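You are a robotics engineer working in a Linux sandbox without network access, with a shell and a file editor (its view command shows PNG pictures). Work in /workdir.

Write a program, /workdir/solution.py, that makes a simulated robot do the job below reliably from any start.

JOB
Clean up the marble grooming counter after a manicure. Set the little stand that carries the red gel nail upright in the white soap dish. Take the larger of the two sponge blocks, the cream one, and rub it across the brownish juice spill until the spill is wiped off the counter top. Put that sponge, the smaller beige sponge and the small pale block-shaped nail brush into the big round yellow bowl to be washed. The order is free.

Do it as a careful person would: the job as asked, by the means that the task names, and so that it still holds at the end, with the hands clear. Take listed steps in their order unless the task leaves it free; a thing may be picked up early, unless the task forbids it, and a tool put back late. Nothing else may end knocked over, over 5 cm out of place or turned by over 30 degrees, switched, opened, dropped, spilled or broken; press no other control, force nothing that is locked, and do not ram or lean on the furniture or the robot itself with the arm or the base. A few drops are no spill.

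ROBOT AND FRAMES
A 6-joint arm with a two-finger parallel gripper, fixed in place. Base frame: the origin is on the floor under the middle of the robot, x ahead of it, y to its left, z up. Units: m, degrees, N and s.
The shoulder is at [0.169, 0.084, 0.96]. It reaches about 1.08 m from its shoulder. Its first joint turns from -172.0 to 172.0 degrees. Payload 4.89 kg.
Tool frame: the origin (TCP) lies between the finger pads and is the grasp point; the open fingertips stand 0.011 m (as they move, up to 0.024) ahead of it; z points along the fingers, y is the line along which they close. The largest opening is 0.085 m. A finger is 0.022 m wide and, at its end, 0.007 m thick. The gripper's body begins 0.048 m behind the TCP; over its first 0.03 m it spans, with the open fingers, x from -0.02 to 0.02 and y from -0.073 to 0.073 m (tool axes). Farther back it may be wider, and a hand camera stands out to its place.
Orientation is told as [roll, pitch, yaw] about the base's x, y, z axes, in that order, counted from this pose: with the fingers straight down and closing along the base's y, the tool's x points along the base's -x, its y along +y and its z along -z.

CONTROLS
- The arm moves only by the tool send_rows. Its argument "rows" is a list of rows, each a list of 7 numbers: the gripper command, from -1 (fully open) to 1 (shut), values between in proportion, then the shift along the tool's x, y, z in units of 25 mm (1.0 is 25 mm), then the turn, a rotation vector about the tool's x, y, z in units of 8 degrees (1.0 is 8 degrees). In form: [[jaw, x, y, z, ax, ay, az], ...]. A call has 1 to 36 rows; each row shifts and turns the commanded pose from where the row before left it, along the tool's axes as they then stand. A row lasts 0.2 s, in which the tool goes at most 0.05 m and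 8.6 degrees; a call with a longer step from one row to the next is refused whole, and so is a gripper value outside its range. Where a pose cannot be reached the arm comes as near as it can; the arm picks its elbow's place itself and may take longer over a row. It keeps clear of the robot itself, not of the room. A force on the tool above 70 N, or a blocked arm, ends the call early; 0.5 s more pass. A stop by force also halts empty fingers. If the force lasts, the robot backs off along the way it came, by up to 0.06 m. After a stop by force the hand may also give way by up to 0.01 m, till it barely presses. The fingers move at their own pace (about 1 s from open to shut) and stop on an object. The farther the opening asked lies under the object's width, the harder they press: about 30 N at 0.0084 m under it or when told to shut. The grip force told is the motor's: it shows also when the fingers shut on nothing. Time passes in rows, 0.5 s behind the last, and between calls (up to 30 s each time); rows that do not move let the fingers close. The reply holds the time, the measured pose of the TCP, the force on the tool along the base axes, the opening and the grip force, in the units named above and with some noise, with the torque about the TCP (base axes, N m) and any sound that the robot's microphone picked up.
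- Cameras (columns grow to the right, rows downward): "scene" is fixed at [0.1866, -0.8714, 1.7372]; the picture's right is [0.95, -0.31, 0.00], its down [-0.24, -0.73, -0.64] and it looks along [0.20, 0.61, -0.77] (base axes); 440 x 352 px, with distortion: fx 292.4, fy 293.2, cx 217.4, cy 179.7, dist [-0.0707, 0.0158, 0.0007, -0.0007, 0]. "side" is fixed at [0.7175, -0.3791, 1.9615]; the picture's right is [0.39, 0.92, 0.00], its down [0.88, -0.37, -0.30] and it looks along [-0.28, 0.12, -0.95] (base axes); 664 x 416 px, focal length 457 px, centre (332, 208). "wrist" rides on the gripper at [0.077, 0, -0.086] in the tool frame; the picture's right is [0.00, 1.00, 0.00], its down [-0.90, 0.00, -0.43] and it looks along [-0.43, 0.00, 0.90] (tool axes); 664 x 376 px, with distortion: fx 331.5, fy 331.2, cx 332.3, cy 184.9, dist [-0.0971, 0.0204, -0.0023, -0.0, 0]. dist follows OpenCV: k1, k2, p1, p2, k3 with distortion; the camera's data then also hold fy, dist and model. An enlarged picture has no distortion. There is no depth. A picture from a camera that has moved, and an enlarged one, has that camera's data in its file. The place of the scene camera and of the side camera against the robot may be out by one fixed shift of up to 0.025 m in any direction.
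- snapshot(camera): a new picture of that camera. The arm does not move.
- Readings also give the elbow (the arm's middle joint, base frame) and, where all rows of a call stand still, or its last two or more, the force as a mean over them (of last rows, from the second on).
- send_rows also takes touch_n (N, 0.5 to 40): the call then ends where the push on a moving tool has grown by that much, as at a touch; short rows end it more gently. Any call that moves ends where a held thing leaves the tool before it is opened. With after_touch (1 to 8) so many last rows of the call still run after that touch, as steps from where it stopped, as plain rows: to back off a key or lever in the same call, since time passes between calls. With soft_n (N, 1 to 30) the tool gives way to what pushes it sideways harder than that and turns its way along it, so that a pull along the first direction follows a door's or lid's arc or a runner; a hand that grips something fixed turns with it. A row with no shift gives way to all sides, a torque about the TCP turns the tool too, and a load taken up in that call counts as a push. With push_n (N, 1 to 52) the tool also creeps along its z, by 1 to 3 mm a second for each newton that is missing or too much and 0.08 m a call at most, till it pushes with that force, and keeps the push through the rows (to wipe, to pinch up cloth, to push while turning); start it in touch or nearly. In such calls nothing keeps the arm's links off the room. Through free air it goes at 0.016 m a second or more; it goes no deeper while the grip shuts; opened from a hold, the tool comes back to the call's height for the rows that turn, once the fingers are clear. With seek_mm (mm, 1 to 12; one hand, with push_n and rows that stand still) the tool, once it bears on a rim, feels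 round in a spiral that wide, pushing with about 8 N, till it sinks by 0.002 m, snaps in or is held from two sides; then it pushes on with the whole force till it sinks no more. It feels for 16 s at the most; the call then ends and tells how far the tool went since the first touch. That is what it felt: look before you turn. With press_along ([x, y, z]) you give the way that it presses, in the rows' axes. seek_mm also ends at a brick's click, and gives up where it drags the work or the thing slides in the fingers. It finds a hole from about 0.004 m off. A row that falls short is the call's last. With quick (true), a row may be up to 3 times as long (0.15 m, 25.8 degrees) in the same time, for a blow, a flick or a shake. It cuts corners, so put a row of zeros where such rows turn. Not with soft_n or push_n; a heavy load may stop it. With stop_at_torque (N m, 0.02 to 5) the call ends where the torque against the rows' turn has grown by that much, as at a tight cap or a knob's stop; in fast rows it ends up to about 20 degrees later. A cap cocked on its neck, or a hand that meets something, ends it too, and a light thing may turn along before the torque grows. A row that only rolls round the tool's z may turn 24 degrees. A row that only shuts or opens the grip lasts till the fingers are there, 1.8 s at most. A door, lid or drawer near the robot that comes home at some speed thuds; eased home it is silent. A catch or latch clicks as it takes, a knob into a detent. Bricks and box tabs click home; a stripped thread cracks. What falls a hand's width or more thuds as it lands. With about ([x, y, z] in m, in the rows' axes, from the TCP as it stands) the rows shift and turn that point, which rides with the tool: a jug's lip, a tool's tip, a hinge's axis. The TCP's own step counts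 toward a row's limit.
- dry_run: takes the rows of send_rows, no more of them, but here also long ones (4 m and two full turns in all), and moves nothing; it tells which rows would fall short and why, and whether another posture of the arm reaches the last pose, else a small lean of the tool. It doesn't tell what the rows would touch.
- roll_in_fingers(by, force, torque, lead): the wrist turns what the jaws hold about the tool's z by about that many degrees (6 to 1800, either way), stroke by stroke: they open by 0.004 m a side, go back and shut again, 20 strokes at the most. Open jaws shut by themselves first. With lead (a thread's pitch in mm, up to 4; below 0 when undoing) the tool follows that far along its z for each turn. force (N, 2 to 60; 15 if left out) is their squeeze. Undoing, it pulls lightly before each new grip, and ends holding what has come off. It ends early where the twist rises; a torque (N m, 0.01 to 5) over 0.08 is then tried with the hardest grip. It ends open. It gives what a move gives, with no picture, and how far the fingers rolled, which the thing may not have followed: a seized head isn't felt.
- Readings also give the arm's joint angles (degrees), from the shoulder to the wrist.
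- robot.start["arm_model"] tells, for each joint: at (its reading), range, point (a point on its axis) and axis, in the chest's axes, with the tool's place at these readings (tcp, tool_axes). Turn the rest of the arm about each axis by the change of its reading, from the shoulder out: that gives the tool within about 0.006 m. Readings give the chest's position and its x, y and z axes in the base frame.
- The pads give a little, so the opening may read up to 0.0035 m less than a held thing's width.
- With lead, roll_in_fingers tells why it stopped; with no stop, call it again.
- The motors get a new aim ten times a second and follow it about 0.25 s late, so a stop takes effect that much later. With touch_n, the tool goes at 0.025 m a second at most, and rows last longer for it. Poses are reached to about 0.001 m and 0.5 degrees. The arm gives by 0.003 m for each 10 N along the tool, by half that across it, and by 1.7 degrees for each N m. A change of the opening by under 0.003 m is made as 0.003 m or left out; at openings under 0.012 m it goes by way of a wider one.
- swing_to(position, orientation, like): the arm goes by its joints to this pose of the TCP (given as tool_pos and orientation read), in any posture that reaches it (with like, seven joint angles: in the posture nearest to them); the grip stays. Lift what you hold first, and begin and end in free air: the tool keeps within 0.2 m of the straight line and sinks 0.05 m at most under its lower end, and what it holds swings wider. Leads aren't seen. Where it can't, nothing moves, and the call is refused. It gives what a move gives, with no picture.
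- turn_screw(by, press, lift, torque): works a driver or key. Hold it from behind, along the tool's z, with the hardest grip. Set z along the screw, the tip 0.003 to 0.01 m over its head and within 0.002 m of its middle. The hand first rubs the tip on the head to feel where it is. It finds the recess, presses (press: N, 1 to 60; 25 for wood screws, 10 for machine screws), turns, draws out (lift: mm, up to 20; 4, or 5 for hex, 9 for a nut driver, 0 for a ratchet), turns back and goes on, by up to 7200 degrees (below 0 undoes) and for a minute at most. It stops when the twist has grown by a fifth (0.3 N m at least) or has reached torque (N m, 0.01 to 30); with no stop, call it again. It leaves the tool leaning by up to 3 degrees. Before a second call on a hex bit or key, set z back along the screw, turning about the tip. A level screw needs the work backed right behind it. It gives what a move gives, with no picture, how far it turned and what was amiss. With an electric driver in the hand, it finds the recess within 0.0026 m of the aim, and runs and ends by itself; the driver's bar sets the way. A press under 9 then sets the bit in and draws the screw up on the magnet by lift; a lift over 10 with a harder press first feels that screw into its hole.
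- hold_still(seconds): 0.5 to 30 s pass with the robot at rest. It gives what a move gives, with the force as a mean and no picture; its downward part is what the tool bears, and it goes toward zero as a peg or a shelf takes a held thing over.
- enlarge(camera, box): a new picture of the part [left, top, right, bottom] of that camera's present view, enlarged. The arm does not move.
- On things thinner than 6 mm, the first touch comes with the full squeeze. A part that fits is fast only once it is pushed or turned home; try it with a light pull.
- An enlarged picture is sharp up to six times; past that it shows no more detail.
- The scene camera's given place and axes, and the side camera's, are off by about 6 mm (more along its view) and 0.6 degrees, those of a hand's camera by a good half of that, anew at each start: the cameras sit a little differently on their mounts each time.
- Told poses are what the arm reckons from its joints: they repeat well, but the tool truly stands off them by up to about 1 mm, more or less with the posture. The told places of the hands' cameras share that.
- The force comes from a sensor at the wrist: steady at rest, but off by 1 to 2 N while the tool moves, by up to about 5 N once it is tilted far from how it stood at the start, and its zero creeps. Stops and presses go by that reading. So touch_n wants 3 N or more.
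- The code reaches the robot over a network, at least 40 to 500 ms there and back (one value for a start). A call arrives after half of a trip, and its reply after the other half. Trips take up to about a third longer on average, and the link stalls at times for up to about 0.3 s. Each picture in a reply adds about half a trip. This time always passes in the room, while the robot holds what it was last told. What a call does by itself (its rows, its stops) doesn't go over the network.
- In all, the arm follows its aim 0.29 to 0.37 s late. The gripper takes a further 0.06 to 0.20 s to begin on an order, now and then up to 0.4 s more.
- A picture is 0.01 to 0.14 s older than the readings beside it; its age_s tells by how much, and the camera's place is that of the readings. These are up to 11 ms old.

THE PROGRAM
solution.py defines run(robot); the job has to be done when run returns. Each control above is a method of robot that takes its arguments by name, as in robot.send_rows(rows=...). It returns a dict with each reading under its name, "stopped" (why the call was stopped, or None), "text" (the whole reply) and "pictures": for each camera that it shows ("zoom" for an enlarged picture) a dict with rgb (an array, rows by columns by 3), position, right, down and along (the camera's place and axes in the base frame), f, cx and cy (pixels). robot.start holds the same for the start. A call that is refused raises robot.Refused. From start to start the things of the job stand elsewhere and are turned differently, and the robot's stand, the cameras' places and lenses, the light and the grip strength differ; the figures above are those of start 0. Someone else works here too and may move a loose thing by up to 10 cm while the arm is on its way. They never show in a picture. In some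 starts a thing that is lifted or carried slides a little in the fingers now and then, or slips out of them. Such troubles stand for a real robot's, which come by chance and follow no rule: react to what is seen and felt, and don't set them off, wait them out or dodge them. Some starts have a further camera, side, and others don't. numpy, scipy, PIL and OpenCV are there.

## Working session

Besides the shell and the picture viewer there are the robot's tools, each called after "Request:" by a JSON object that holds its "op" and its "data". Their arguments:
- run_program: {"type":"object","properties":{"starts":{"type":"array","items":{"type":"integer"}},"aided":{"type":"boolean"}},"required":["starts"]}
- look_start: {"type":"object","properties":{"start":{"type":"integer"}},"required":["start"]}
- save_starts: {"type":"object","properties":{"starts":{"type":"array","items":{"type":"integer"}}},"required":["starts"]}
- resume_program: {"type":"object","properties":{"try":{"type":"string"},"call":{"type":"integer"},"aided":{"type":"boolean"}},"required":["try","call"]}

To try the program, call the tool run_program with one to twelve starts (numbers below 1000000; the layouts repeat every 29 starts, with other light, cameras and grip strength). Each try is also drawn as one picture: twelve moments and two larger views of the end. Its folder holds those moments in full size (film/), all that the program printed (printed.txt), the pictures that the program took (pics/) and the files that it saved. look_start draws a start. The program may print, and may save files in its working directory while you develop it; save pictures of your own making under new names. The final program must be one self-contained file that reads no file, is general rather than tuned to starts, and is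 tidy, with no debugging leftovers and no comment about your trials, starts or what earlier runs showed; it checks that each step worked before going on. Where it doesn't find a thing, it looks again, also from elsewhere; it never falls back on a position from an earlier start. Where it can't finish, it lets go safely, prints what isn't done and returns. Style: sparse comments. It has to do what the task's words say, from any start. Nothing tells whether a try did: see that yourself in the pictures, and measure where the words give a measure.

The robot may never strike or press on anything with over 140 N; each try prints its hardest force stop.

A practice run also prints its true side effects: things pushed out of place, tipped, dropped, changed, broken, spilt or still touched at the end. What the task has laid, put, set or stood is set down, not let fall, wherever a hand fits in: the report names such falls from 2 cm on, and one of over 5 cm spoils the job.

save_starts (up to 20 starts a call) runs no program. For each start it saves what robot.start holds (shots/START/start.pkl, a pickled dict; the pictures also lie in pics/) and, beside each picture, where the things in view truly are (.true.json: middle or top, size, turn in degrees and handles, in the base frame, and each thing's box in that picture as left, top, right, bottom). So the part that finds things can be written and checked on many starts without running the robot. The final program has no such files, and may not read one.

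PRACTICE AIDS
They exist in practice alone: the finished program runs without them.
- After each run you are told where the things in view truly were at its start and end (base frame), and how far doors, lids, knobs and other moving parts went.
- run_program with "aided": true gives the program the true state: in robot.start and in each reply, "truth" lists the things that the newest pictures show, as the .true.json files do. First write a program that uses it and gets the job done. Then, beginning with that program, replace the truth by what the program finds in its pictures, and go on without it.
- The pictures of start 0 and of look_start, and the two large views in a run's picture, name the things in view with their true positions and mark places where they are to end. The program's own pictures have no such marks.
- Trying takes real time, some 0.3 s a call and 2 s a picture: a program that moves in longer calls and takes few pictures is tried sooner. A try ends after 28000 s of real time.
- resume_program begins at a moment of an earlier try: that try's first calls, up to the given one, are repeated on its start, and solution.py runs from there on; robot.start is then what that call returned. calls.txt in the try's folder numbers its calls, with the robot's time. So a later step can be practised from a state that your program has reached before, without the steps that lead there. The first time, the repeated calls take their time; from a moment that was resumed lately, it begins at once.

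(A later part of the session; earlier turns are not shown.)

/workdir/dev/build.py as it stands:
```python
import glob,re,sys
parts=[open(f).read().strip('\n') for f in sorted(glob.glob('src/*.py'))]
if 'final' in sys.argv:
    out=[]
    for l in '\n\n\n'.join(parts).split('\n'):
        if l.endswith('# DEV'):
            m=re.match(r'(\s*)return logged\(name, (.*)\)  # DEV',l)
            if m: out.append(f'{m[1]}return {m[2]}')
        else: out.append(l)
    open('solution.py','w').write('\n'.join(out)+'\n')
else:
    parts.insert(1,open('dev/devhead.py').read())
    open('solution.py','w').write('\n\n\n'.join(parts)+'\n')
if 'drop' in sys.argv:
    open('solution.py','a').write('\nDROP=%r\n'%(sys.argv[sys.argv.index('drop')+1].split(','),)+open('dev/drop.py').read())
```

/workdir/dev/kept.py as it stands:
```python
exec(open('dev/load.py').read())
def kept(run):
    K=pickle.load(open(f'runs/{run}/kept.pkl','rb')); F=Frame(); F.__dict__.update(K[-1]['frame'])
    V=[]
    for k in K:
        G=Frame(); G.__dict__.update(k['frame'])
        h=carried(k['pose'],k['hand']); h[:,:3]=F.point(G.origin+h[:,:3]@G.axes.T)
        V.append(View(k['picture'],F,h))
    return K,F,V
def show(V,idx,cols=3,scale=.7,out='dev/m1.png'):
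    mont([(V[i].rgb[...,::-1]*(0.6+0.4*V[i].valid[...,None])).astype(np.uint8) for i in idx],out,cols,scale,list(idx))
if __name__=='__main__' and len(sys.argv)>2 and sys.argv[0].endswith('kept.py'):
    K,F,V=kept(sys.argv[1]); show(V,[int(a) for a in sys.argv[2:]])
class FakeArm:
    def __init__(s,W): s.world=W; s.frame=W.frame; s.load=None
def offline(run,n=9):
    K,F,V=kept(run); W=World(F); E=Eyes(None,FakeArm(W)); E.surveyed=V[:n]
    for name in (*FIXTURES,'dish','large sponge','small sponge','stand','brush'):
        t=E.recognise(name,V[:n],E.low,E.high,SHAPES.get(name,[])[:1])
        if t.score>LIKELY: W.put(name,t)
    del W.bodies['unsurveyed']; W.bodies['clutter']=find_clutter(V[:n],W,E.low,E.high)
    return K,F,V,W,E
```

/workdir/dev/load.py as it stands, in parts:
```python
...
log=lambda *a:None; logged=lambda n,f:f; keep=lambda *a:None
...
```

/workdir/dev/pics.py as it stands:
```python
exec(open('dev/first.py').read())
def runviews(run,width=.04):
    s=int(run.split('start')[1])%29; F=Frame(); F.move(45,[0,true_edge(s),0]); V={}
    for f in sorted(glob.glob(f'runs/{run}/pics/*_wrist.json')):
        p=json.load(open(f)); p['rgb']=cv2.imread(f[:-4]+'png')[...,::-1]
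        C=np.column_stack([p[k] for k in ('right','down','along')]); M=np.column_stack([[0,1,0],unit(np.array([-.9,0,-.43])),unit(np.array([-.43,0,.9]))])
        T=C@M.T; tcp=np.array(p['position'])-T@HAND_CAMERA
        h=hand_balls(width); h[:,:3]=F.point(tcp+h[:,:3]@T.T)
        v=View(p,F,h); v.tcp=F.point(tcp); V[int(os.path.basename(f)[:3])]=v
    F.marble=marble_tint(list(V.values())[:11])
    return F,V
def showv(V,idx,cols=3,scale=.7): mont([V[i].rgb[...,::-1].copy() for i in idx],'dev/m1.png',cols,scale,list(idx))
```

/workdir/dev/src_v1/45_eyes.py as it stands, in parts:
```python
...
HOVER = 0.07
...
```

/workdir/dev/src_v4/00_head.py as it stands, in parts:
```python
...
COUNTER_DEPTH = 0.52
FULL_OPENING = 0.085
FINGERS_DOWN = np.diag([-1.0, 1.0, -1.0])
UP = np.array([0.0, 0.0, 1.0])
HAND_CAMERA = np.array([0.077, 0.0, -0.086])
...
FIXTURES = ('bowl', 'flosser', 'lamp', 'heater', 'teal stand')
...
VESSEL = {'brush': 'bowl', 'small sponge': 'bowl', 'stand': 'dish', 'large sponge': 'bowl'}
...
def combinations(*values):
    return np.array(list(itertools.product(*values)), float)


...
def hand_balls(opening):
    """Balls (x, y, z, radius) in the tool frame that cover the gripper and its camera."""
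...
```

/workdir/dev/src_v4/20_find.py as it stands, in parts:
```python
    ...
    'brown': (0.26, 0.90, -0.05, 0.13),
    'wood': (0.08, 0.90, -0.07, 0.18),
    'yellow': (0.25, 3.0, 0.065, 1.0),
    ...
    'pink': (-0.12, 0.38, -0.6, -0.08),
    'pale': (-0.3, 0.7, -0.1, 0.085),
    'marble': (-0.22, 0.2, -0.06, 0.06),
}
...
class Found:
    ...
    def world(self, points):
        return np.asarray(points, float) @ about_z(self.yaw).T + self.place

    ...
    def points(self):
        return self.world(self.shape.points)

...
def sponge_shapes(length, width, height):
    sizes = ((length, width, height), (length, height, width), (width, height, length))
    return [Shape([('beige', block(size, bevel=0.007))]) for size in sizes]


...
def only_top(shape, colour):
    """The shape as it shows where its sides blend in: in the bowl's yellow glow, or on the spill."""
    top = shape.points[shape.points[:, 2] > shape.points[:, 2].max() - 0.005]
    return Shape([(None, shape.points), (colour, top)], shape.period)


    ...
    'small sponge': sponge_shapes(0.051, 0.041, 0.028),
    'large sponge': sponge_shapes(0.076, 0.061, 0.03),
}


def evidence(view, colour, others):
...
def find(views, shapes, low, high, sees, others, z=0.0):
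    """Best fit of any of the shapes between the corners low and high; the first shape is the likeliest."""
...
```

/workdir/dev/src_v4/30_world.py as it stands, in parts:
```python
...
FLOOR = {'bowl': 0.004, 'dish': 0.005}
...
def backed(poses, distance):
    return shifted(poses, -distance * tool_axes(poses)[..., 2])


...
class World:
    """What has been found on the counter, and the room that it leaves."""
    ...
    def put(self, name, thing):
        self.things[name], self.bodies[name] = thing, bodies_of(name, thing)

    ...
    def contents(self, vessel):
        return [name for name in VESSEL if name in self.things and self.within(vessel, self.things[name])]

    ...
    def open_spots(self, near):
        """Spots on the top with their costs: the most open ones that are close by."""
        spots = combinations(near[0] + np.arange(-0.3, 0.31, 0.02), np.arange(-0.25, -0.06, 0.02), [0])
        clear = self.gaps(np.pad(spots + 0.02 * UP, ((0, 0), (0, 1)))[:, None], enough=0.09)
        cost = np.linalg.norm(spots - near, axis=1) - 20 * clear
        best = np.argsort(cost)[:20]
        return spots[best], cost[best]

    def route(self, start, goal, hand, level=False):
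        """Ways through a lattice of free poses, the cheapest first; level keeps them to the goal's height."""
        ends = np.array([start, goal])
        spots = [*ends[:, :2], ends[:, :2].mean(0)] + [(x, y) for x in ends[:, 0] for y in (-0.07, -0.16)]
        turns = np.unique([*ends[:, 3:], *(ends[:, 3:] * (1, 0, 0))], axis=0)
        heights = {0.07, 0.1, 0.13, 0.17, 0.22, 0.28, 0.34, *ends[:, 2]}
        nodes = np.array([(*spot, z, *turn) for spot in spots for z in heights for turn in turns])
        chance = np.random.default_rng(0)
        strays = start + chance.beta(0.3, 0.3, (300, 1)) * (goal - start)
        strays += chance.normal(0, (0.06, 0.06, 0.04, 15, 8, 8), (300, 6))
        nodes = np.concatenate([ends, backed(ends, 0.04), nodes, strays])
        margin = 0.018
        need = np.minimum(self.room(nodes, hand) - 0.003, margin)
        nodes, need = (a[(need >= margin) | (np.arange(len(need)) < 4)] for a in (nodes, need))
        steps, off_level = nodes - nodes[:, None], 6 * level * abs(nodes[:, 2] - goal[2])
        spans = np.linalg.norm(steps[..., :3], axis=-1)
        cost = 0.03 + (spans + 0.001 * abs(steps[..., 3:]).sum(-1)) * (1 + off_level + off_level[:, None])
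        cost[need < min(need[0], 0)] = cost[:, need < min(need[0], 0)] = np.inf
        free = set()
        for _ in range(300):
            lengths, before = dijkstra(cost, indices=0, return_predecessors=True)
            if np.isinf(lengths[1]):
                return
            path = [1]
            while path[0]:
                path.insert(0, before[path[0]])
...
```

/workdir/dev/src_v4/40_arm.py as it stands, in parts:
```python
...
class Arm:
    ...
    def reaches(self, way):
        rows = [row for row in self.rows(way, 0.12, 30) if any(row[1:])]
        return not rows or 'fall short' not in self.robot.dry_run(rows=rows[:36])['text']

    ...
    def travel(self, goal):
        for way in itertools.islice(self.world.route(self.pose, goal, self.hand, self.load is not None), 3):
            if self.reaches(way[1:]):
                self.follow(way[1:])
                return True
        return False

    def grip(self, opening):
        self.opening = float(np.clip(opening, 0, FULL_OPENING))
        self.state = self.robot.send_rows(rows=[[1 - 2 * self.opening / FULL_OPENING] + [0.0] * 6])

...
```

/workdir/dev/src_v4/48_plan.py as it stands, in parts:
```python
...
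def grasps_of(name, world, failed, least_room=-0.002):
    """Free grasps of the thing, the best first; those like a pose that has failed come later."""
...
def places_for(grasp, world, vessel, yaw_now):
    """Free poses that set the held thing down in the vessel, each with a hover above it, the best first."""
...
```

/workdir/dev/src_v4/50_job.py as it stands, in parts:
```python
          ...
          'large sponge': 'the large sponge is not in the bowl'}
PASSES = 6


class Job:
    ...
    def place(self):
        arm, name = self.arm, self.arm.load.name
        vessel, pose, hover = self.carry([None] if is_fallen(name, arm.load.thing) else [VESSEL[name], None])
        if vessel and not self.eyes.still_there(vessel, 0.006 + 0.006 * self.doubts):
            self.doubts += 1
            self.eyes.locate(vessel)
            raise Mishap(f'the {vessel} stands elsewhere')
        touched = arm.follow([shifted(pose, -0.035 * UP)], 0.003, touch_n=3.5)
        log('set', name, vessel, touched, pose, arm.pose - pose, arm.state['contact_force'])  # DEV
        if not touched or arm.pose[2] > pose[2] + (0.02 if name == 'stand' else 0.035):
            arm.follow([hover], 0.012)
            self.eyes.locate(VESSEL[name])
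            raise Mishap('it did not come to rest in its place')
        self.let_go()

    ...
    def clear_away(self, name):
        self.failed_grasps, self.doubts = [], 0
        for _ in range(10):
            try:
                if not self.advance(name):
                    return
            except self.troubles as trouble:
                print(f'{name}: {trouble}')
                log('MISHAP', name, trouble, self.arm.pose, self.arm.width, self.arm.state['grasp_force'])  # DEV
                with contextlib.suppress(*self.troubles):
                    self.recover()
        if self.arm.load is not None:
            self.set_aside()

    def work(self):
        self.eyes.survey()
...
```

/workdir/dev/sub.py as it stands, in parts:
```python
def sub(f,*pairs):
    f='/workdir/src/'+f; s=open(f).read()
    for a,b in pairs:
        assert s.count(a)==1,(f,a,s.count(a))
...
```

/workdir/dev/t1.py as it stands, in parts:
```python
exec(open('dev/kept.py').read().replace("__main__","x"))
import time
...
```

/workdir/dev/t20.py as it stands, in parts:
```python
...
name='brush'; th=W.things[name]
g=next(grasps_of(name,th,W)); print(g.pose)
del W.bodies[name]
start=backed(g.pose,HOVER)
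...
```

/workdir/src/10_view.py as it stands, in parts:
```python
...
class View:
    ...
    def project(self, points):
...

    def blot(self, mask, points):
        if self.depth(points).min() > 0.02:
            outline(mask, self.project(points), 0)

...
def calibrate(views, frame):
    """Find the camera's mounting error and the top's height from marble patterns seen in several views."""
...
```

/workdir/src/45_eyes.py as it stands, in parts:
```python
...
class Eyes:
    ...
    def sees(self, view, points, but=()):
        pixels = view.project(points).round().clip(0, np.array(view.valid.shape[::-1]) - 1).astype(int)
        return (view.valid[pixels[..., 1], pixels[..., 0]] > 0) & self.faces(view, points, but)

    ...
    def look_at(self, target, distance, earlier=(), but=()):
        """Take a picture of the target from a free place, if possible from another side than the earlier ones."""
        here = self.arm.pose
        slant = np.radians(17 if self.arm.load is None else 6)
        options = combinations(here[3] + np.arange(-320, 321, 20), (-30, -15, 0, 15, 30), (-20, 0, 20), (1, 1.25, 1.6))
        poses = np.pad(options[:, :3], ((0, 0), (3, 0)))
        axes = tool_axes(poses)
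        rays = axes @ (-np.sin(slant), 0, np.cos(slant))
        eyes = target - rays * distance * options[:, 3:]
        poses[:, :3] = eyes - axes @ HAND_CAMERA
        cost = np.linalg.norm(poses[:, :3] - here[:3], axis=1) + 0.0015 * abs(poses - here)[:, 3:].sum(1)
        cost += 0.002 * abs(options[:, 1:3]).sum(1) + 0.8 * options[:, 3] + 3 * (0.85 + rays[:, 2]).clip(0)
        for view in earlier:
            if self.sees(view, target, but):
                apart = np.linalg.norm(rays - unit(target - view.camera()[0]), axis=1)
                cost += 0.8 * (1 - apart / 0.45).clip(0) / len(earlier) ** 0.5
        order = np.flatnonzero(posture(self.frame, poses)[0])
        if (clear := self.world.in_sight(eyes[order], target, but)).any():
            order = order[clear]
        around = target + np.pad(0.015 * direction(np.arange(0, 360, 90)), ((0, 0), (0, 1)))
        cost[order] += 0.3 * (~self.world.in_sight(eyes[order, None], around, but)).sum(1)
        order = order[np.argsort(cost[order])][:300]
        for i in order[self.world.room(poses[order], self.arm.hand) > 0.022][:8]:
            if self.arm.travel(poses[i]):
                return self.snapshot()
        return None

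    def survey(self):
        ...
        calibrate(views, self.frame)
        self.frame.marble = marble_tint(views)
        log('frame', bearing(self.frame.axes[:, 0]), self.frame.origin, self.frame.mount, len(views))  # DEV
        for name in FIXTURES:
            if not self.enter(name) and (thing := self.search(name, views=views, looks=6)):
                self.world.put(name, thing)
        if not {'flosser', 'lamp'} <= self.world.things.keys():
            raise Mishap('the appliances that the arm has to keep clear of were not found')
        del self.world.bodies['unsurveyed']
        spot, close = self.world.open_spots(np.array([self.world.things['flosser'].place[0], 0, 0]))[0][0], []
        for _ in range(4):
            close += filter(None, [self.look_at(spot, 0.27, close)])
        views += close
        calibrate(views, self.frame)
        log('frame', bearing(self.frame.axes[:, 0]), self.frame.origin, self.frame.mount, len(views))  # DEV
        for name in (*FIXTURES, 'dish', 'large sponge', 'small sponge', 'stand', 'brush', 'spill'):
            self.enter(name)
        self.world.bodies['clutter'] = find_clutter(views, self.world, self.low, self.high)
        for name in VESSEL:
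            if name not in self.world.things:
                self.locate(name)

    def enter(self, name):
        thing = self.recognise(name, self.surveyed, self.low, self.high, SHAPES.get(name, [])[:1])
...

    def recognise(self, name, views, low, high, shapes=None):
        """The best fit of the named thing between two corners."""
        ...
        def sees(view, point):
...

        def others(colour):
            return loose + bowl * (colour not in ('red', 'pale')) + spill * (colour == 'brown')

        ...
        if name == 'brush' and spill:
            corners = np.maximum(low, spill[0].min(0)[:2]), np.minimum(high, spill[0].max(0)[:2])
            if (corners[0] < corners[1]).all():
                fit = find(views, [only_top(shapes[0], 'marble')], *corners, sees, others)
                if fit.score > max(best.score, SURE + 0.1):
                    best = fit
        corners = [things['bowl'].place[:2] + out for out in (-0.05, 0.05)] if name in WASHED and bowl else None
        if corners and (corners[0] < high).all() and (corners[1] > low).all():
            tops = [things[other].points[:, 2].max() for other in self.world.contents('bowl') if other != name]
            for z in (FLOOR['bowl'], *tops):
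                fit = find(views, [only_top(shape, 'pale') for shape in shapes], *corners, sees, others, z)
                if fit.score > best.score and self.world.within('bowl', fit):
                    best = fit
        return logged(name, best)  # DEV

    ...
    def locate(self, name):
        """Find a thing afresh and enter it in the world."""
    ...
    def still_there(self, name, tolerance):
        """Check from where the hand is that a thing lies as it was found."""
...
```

```bash
cd /workdir; cat > /tmp/p.py <<'E'
exec(open('dev/sub.py').read())
sub('20_find.py',
("    'pale': (-0.3, 0.7, -0.1, 0.085),\n","    'pale': (0.08, 0.7, -0.1, 0.085),\n    'white': (-0.35, 0.11, -0.1, 0.06),\n"),
("""    'large sponge': sponge_shapes(0.076, 0.061, 0.03),
}
""","""    'large sponge': sponge_shapes(0.076, 0.061, 0.03),
}
TOPS_IN_BOWL = {'brush': ['white', 'brown'], 'small sponge': ['pale'] * 3, 'large sponge': ['pale'] * 3}
"""))
sub('10_view.py',
("    def blot(self, mask, points):","""    def shows(self, points):
        pixels = self.project(points).round().clip(0, np.array(self.valid.shape[::-1]) - 1).astype(int)
        return self.valid[pixels[..., 1], pixels[..., 0]] > 0

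    def blot(self, mask, points):"""))
sub('45_eyes.py',
("""        pixels = view.project(points).round().clip(0, np.array(view.valid.shape[::-1]) - 1).astype(int)
        return (view.valid[pixels[..., 1], pixels[..., 0]] > 0) & self.faces""","        return view.shows(points) & self.faces"),
("""            if self.sees(view, target, but):
                apart""","""            if view.shows(target):
                apart"""),
("""        for view in earlier:
""","""        if self.arm.load is not None:
            cost += 0.15 * self.world.risk(poses[:, :3])
        for view in earlier:
"""),
("bowl * (colour not in ('red', 'pale'))","bowl * (colour != 'red')"),
("""            tops = [things[other].points[:, 2].max() for other in self.world.contents('bowl') if other != name]
            for z in (FLOOR['bowl'], *tops):
                fit = find(views, [only_top(shape, 'pale') for shape in shapes], *corners, sees, others, z)
""","""            heights = [things[other].points[:, 2].max() for other in self.world.contents('bowl') if other != name]
            tops = list(map(only_top, shapes, TOPS_IN_BOWL[name]))
            for z in (FLOOR['bowl'], *heights):
                fit = find(views, tops, *corners, sees, lambda _: loose, z)
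"""))
sub('30_world.py',
('''    def route(self, start, goal, hand, level=False):
        """Ways through a lattice of free poses, the cheapest first; level keeps them to the goal's height."""
        ends = np.array([start, goal])
        spots = [*ends[:, :2], ends[:, :2].mean(0)] + [(x, y) for x in ends[:, 0] for y in (-0.07, -0.16)]
''','''    def risk(self, places):
        """Loads are best carried just over the small things, well in from the edge, and past what topples."""
        risk = 10 * abs(places[..., 2] - CARRYING_HEIGHT) + 25 * (places[..., 1] + 0.17).clip(0)
        if 'teal stand' in self.things:
            risk += 2 * (np.linalg.norm(places[..., :2] - self.things['teal stand'].place[:2], axis=-1) < 0.06)
        return risk

    def route(self, start, goal, hand, laden=False):
        """Ways through a lattice of free poses, the cheapest first."""
        ends = np.array([start, goal])
        spots = [*ends[:, :2], ends[:, :2].mean(0), *combinations(ends[:, 0], (-0.07, -0.17))]
        spots += [(x, -0.17) for x in np.linspace(*ends[:, 0], 5)[1:-1] if laden]
'''),
("heights = {0.07, 0.1, 0.13,","heights = {0.07, CARRYING_HEIGHT, 0.13,"),
("""        steps, off_level = nodes - nodes[:, None], 6 * level * abs(nodes[:, 2] - goal[2])
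        spans = np.linalg.norm(steps[..., :3], axis=-1)
        cost = 0.03 + (spans + 0.001 * abs(steps[..., 3:]).sum(-1)) * (1 + off_level + off_level[:, None])
""","""        steps = nodes - nodes[:, None]
        spans = np.linalg.norm(steps[..., :3], axis=-1)
        shares = np.arange(0.1, 1, 0.2) if laden else ()
        risk = 0.2 * sum(self.risk(nodes[:, None, :3] + share * steps[..., :3]) for share in shares)
        cost = 0.03 + (spans + 0.001 * abs(steps[..., 3:]).sum(-1)) * (1 + risk)
"""))
sub('00_head.py',("FULL_OPENING = 0.085\n","FULL_OPENING = 0.085\nCARRYING_HEIGHT = 0.095\n"))
sub('50_job.py',
("self.eyes.still_there(vessel, 0.006 + 0.006 * self.doubts)","self.eyes.still_there(vessel, TOLERANCE[vessel] + 0.006 * self.doubts)"),
("PASSES = 6\n","PASSES = 6\nTOLERANCE = {'bowl': 0.012, 'dish': 0.006}\n"))
sub('45_eyes.py',
("""            if name not in self.world.things:
                self.locate(name)
""","""            if name not in self.world.things:
                with contextlib.suppress(Mishap):
                    self.locate(name)
"""))
sub('40_arm.py',("""            if self.reaches(way[1:]):
""","""            if self.reaches(way[1:]):
                log('  way', *way.round(2).tolist()) if self.load is not None else None  # DEV
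"""))
E
python /tmp/p.py; python dev/build.py; cat > /tmp/t.py <<'E'
import sys; sys.argv=['x']
exec(open('dev/pics.py').read())
F,V=runviews('020_start22',0.065); W=World(F); E=Eyes(None,type('A',(),dict(world=W,frame=F))); ks=list(V)
calibrate([V[k] for k in ks[:15]],F); del W.bodies['unsurveyed']
W.put('bowl',E.recognise('bowl',[V[k] for k in ks[:15]],E.low,E.high)); b=W.things['bowl'].place
for n in ('large sponge','small sponge'):
    t=E.recognise(n,[V[330],V[336]],b-.1,b+.1); W.put(n,t); print(n,t.score,t.place,t.yaw)
for drop in (None,'small sponge','large sponge'):
  if drop: W.things[drop].place[:2]+=(.012,.012)
  print(['%.2f'%E.recognise('brush',[V[k] for k in vs],b-.12,b+.12).score for vs in ([330],[333],[333,336],[320],[330,333])])
exec(open('dev/kept.py').read())
K,F,V,W,E=offline('021_start22',14)
t=E.recognise('brush',[V[18],V[19]],b-.12,b+.12); print('true brush',t.score,t.place)
for name,vessel in VESSEL.items():
    if name not in W.things: continue
    g=next(grasps_of(name,W,[])); th=W.things.pop(name); W.bodies.pop(name); h=np.concatenate([hand_balls(g.grip.width),g.balls])
    pose,hover=next(places_for(g,W,vessel,g.pose[3])); t0=time.time()
    print(name); print(next(W.route(backed(g.pose,HOVER),hover,h,True)).round(2),'%.1fs'%(time.time()-t0))
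E
python /tmp/t.py
```

```text
large sponge 0.8537436723709106 [ 0.5214 -0.1157  0.004 ] 119.0
small sponge 0.7548601627349854 [ 0.4701 -0.1584  0.004 ] 39.0
['0.00', '0.05', '0.10', '0.25', '0.05']
['0.39', '0.52', '0.51', '0.61', '0.42']
['0.39', '0.52', '0.51', '0.61', '0.42']
true brush 0.8854209184646606 [ 0.5363 -0.1392  0.004 ]
brush
[[   0.1    -0.05    0.09 -159.      0.      0.  ]
 [   0.21   -0.17    0.1  -159.      0.      0.  ]
 [   0.32   -0.17    0.14 -160.      0.      9.83]
 [   0.42   -0.17    0.17 -160.      0.      9.83]
 [   0.53   -0.14    0.14 -160.      0.      9.83]] 0.2s
small sponge
[[   0.15   -0.12    0.1  -160.      0.      0.  ]
 [   0.25   -0.17    0.1  -160.      0.      0.  ]
 [   0.38   -0.21    0.17 -153.25  -14.68   -4.41]
 [   0.53   -0.11    0.15 -150.      0.      0.  ]] 0.2sTraceback (most recent call last):
  File "/tmp/t.py", line 17, in <module>
    pose,hover=next(places_for(g,W,vessel,g.pose[3])); t0=time.time()
               ~~~~^^^^^^^^^^^^^^^^^^^^^^^^^^^^^^^^^^
StopIteration
```

```bash
cd /workdir; cat > /tmp/p.py <<'E'
exec(open('dev/sub.py').read())
sub('20_find.py',("['white', 'brown']","['white', 'tan']"),("    'wood': (","    'tan': (0.42, 1.0, -0.05, 0.15),\n    'wood': ("))
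E
python /tmp/p.py; python dev/build.py; python - <<'E'
s=open('/tmp/t.py').read()
s=s.replace("    pose,hover=next(places_for(g,W,vessel,g.pose[3])); t0","    print(g.pose)\n    pose,hover=next(places_for(g,W,vessel,g.pose[3]),None) or next(places_for(g,W,None,g.pose[3])); t0")
open('/tmp/t.py','w').write(s)
E
python /tmp/t.py; grep -h 'see .* brush 1 0.[6-9]' runs/*/log.txt | head -3;  grep -l 'see .* brush 1 0.[6-9]' runs/*/log.txt
```

```text
large sponge 0.8537436723709106 [ 0.5214 -0.1157  0.004 ] 119.0
small sponge 0.7548601627349854 [ 0.4701 -0.1584  0.004 ] 39.0
['0.00', '0.29', '0.29', '0.42', '0.07']
['0.00', '0.06', '0.05', '0.42', '0.00']
['0.00', '0.06', '0.05', '0.14', '0.00']
true brush 0.8854209184646606 [ 0.5363 -0.1392  0.004 ]
[   0.1023   -0.0547    0.0249 -159.        0.        0.    ]
brush
[[   0.1    -0.05    0.09 -159.      0.      0.  ]
 [   0.21   -0.17    0.1  -159.      0.      0.  ]
 [   0.32   -0.17    0.14 -160.      0.      9.83]
 [   0.42   -0.17    0.17 -160.      0.      9.83]
 [   0.53   -0.14    0.14 -160.      0.      9.83]] 0.2s
[   0.1506   -0.1234    0.0328 -160.        0.        0.    ]
small sponge
[[   0.15   -0.12    0.1  -160.      0.      0.  ]
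 [   0.25   -0.17    0.1  -160.      0.      0.  ]
 [   0.38   -0.21    0.17 -153.25  -14.68   -4.41]
 [   0.53   -0.11    0.15 -150.      0.      0.  ]] 0.2s
[  0.4911  -0.2393   0.0266  66.     -20.       0.    ]
stand
[[   0.48   -0.26    0.09   66.    -20.      0.  ]
 [   0.4    -0.24    0.15   59.31  -30.15  -12.27]
 [   0.52   -0.17    0.17 -120.    -20.      0.  ]
 [   0.65   -0.07    0.13 -120.    -20.      0.  ]
 [   0.65   -0.07    0.08 -120.    -20.      0.  ]] 0.5s
[-0.0994 -0.4224  0.0317 -5.      0.      0.    ]
large sponge
[[ -0.1   -0.42   0.1   -5.     0.     0.  ]
 [ -0.15  -0.37   0.07 -16.71   7.18  -9.3 ]
 [ -0.14  -0.34   0.13 -31.28   8.33  -8.6 ]
 [ -0.1   -0.17   0.1   -5.     0.     0.  ]
 [  0.21  -0.17   0.1    0.     0.     0.  ]
 [  0.37  -0.17   0.17   0.     0.     0.  ]
 [  0.52  -0.13   0.14   0.     0.     0.  ]] 0.7s
  681   see 122 brush 1 0.62 [-0.004 -0.082  0.   ] 41
  142   see 23 brush 1 0.62 [ 0.06  -0.106  0.   ] 147
  165   see 29 brush 1 0.64 [ 0.19  -0.126  0.   ] 115
runs/011_start4/log.txt
runs/013_start1/log.txt
runs/013_start2/log.txt
```

```bash
cd /workdir; cat > /tmp/p.py <<'E'
exec(open('dev/sub.py').read())
sub('30_world.py',
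("np.arange(-0.3, 0.31, 0.02), np.arange(-0.25, -0.06, 0.02)","np.arange(-0.5, 0.51, 0.02), np.arange(-0.25, -0.06, 0.02)"),
("""        cost = np.linalg.norm(spots - near, axis=1) - 20 * clear
""","""        if 'spill' in self.things:
            clear = np.minimum(clear, np.linalg.norm(spots - self.things['spill'].place, axis=1) - 0.03)
        cost = np.linalg.norm(spots - near, axis=1) - 20 * clear + 6 * (spots[:, 1] + 0.13).clip(0)
"""))
E
python /tmp/p.py; grep -n "open_spots" src/*.py | cut -c1-160; python dev/build.py; python /tmp/t.py | sed -n '/^stand/,/s$/p'; python - <<'E'
import sys; sys.argv=['x']
exec(open('dev/kept.py').read())
for run in ('021_start22','019_start35','019_start47','019_start40'):
    K,F,V=kept(run); W=World(F); E=Eyes(None,FakeArm(W)); E.surveyed=V[:10]
    for n in FIXTURES: E.enter(n)
    del W.bodies['unsurveyed']; print(run,{k:v.place[:2].round(2).tolist() for k,v in W.things.items()}, W.open_spots(np.array([W.things['flosser'].place[0],0,0]))[0][0])
E
```

```text
src/30_world.py:183:    def open_spots(self, near):
src/45_eyes.py:76:        spot, close = self.world.open_spots(np.array([self.world.things['flosser'].place[0], 0, 0]))[0][0], []
src/48_plan.py:159:    spots, cost = world.open_spots(grasp.thing.place)
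stand
[[  0.48  -0.26   0.09  66.   -20.     0.  ]
 [  0.11  -0.13   0.08  60.   -20.     0.  ]] 0.1s
021_start22 {'bowl': [0.5, -0.13], 'flosser': [0.06, -0.31], 'lamp': [0.27, -0.31], 'heater': [0.6, -0.36], 'teal stand': [0.27, -0.09]} [ 0.0607 -0.13    0.    ]
019_start35 {'bowl': [0.39, -0.13], 'flosser': [-0.05, -0.3], 'lamp': [0.16, -0.31], 'heater': [0.49, -0.36], 'teal stand': [0.16, -0.09]} [-0.0478 -0.13    0.    ]
019_start47 {'bowl': [0.45, -0.13], 'flosser': [0.01, -0.3], 'lamp': [0.22, -0.31], 'heater': [0.55, -0.35], 'teal stand': [0.22, -0.09]} [ 0.0097 -0.13    0.    ]
019_start40 {'bowl': [0.45, -0.13], 'flosser': [0.01, -0.3], 'lamp': [0.22, -0.31], 'heater': [0.55, -0.36], 'teal stand': [0.22, -0.09]} [ 0.0107 -0.13    0.    ]
```

```bash
cd /workdir && ls src dev && wc -l src/*.py solution.py
```

```text
dev:
base.py
build.py
cam.py
collect.py
devhead.py
drop.py
final_v4.py
first.py
frame0.pkl
frame10.pkl
frame12.pkl
frame14.pkl
frame16.pkl
frame18.pkl
frame2.pkl
frame4.pkl
frame5.pkl
frame7.pkl
frame8.pkl
frame9.pkl
kept.py
lg.sh
lint.py
load.py
m1.png
m2.png
mont.py
pics.py
reg.py
reg_new.pkl
reg_old.pkl
src_v1
src_v2
src_v3
src_v4
sub.py
t1.py
t10.py
t11.py
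t12.py
t13.py
t14.py
t15.py
t16.py
t17.py
t18.py
t19.py
t2.py
t20.py
t21.py
t22.py
t23.py
t24.py
t3.py
t4.py
t5.py
t6.py
t7.py
t8.py
t9.py

src:
00_head.py
10_view.py
20_find.py
30_world.py
40_arm.py
45_eyes.py
48_plan.py
50_job.py
    79 src/00_head.py
   182 src/10_view.py
   239 src/20_find.py
   294 src/30_world.py
    78 src/40_arm.py
   221 src/45_eyes.py
   216 src/48_plan.py
   224 src/50_job.py
  1564 solution.py
  3097 total
```

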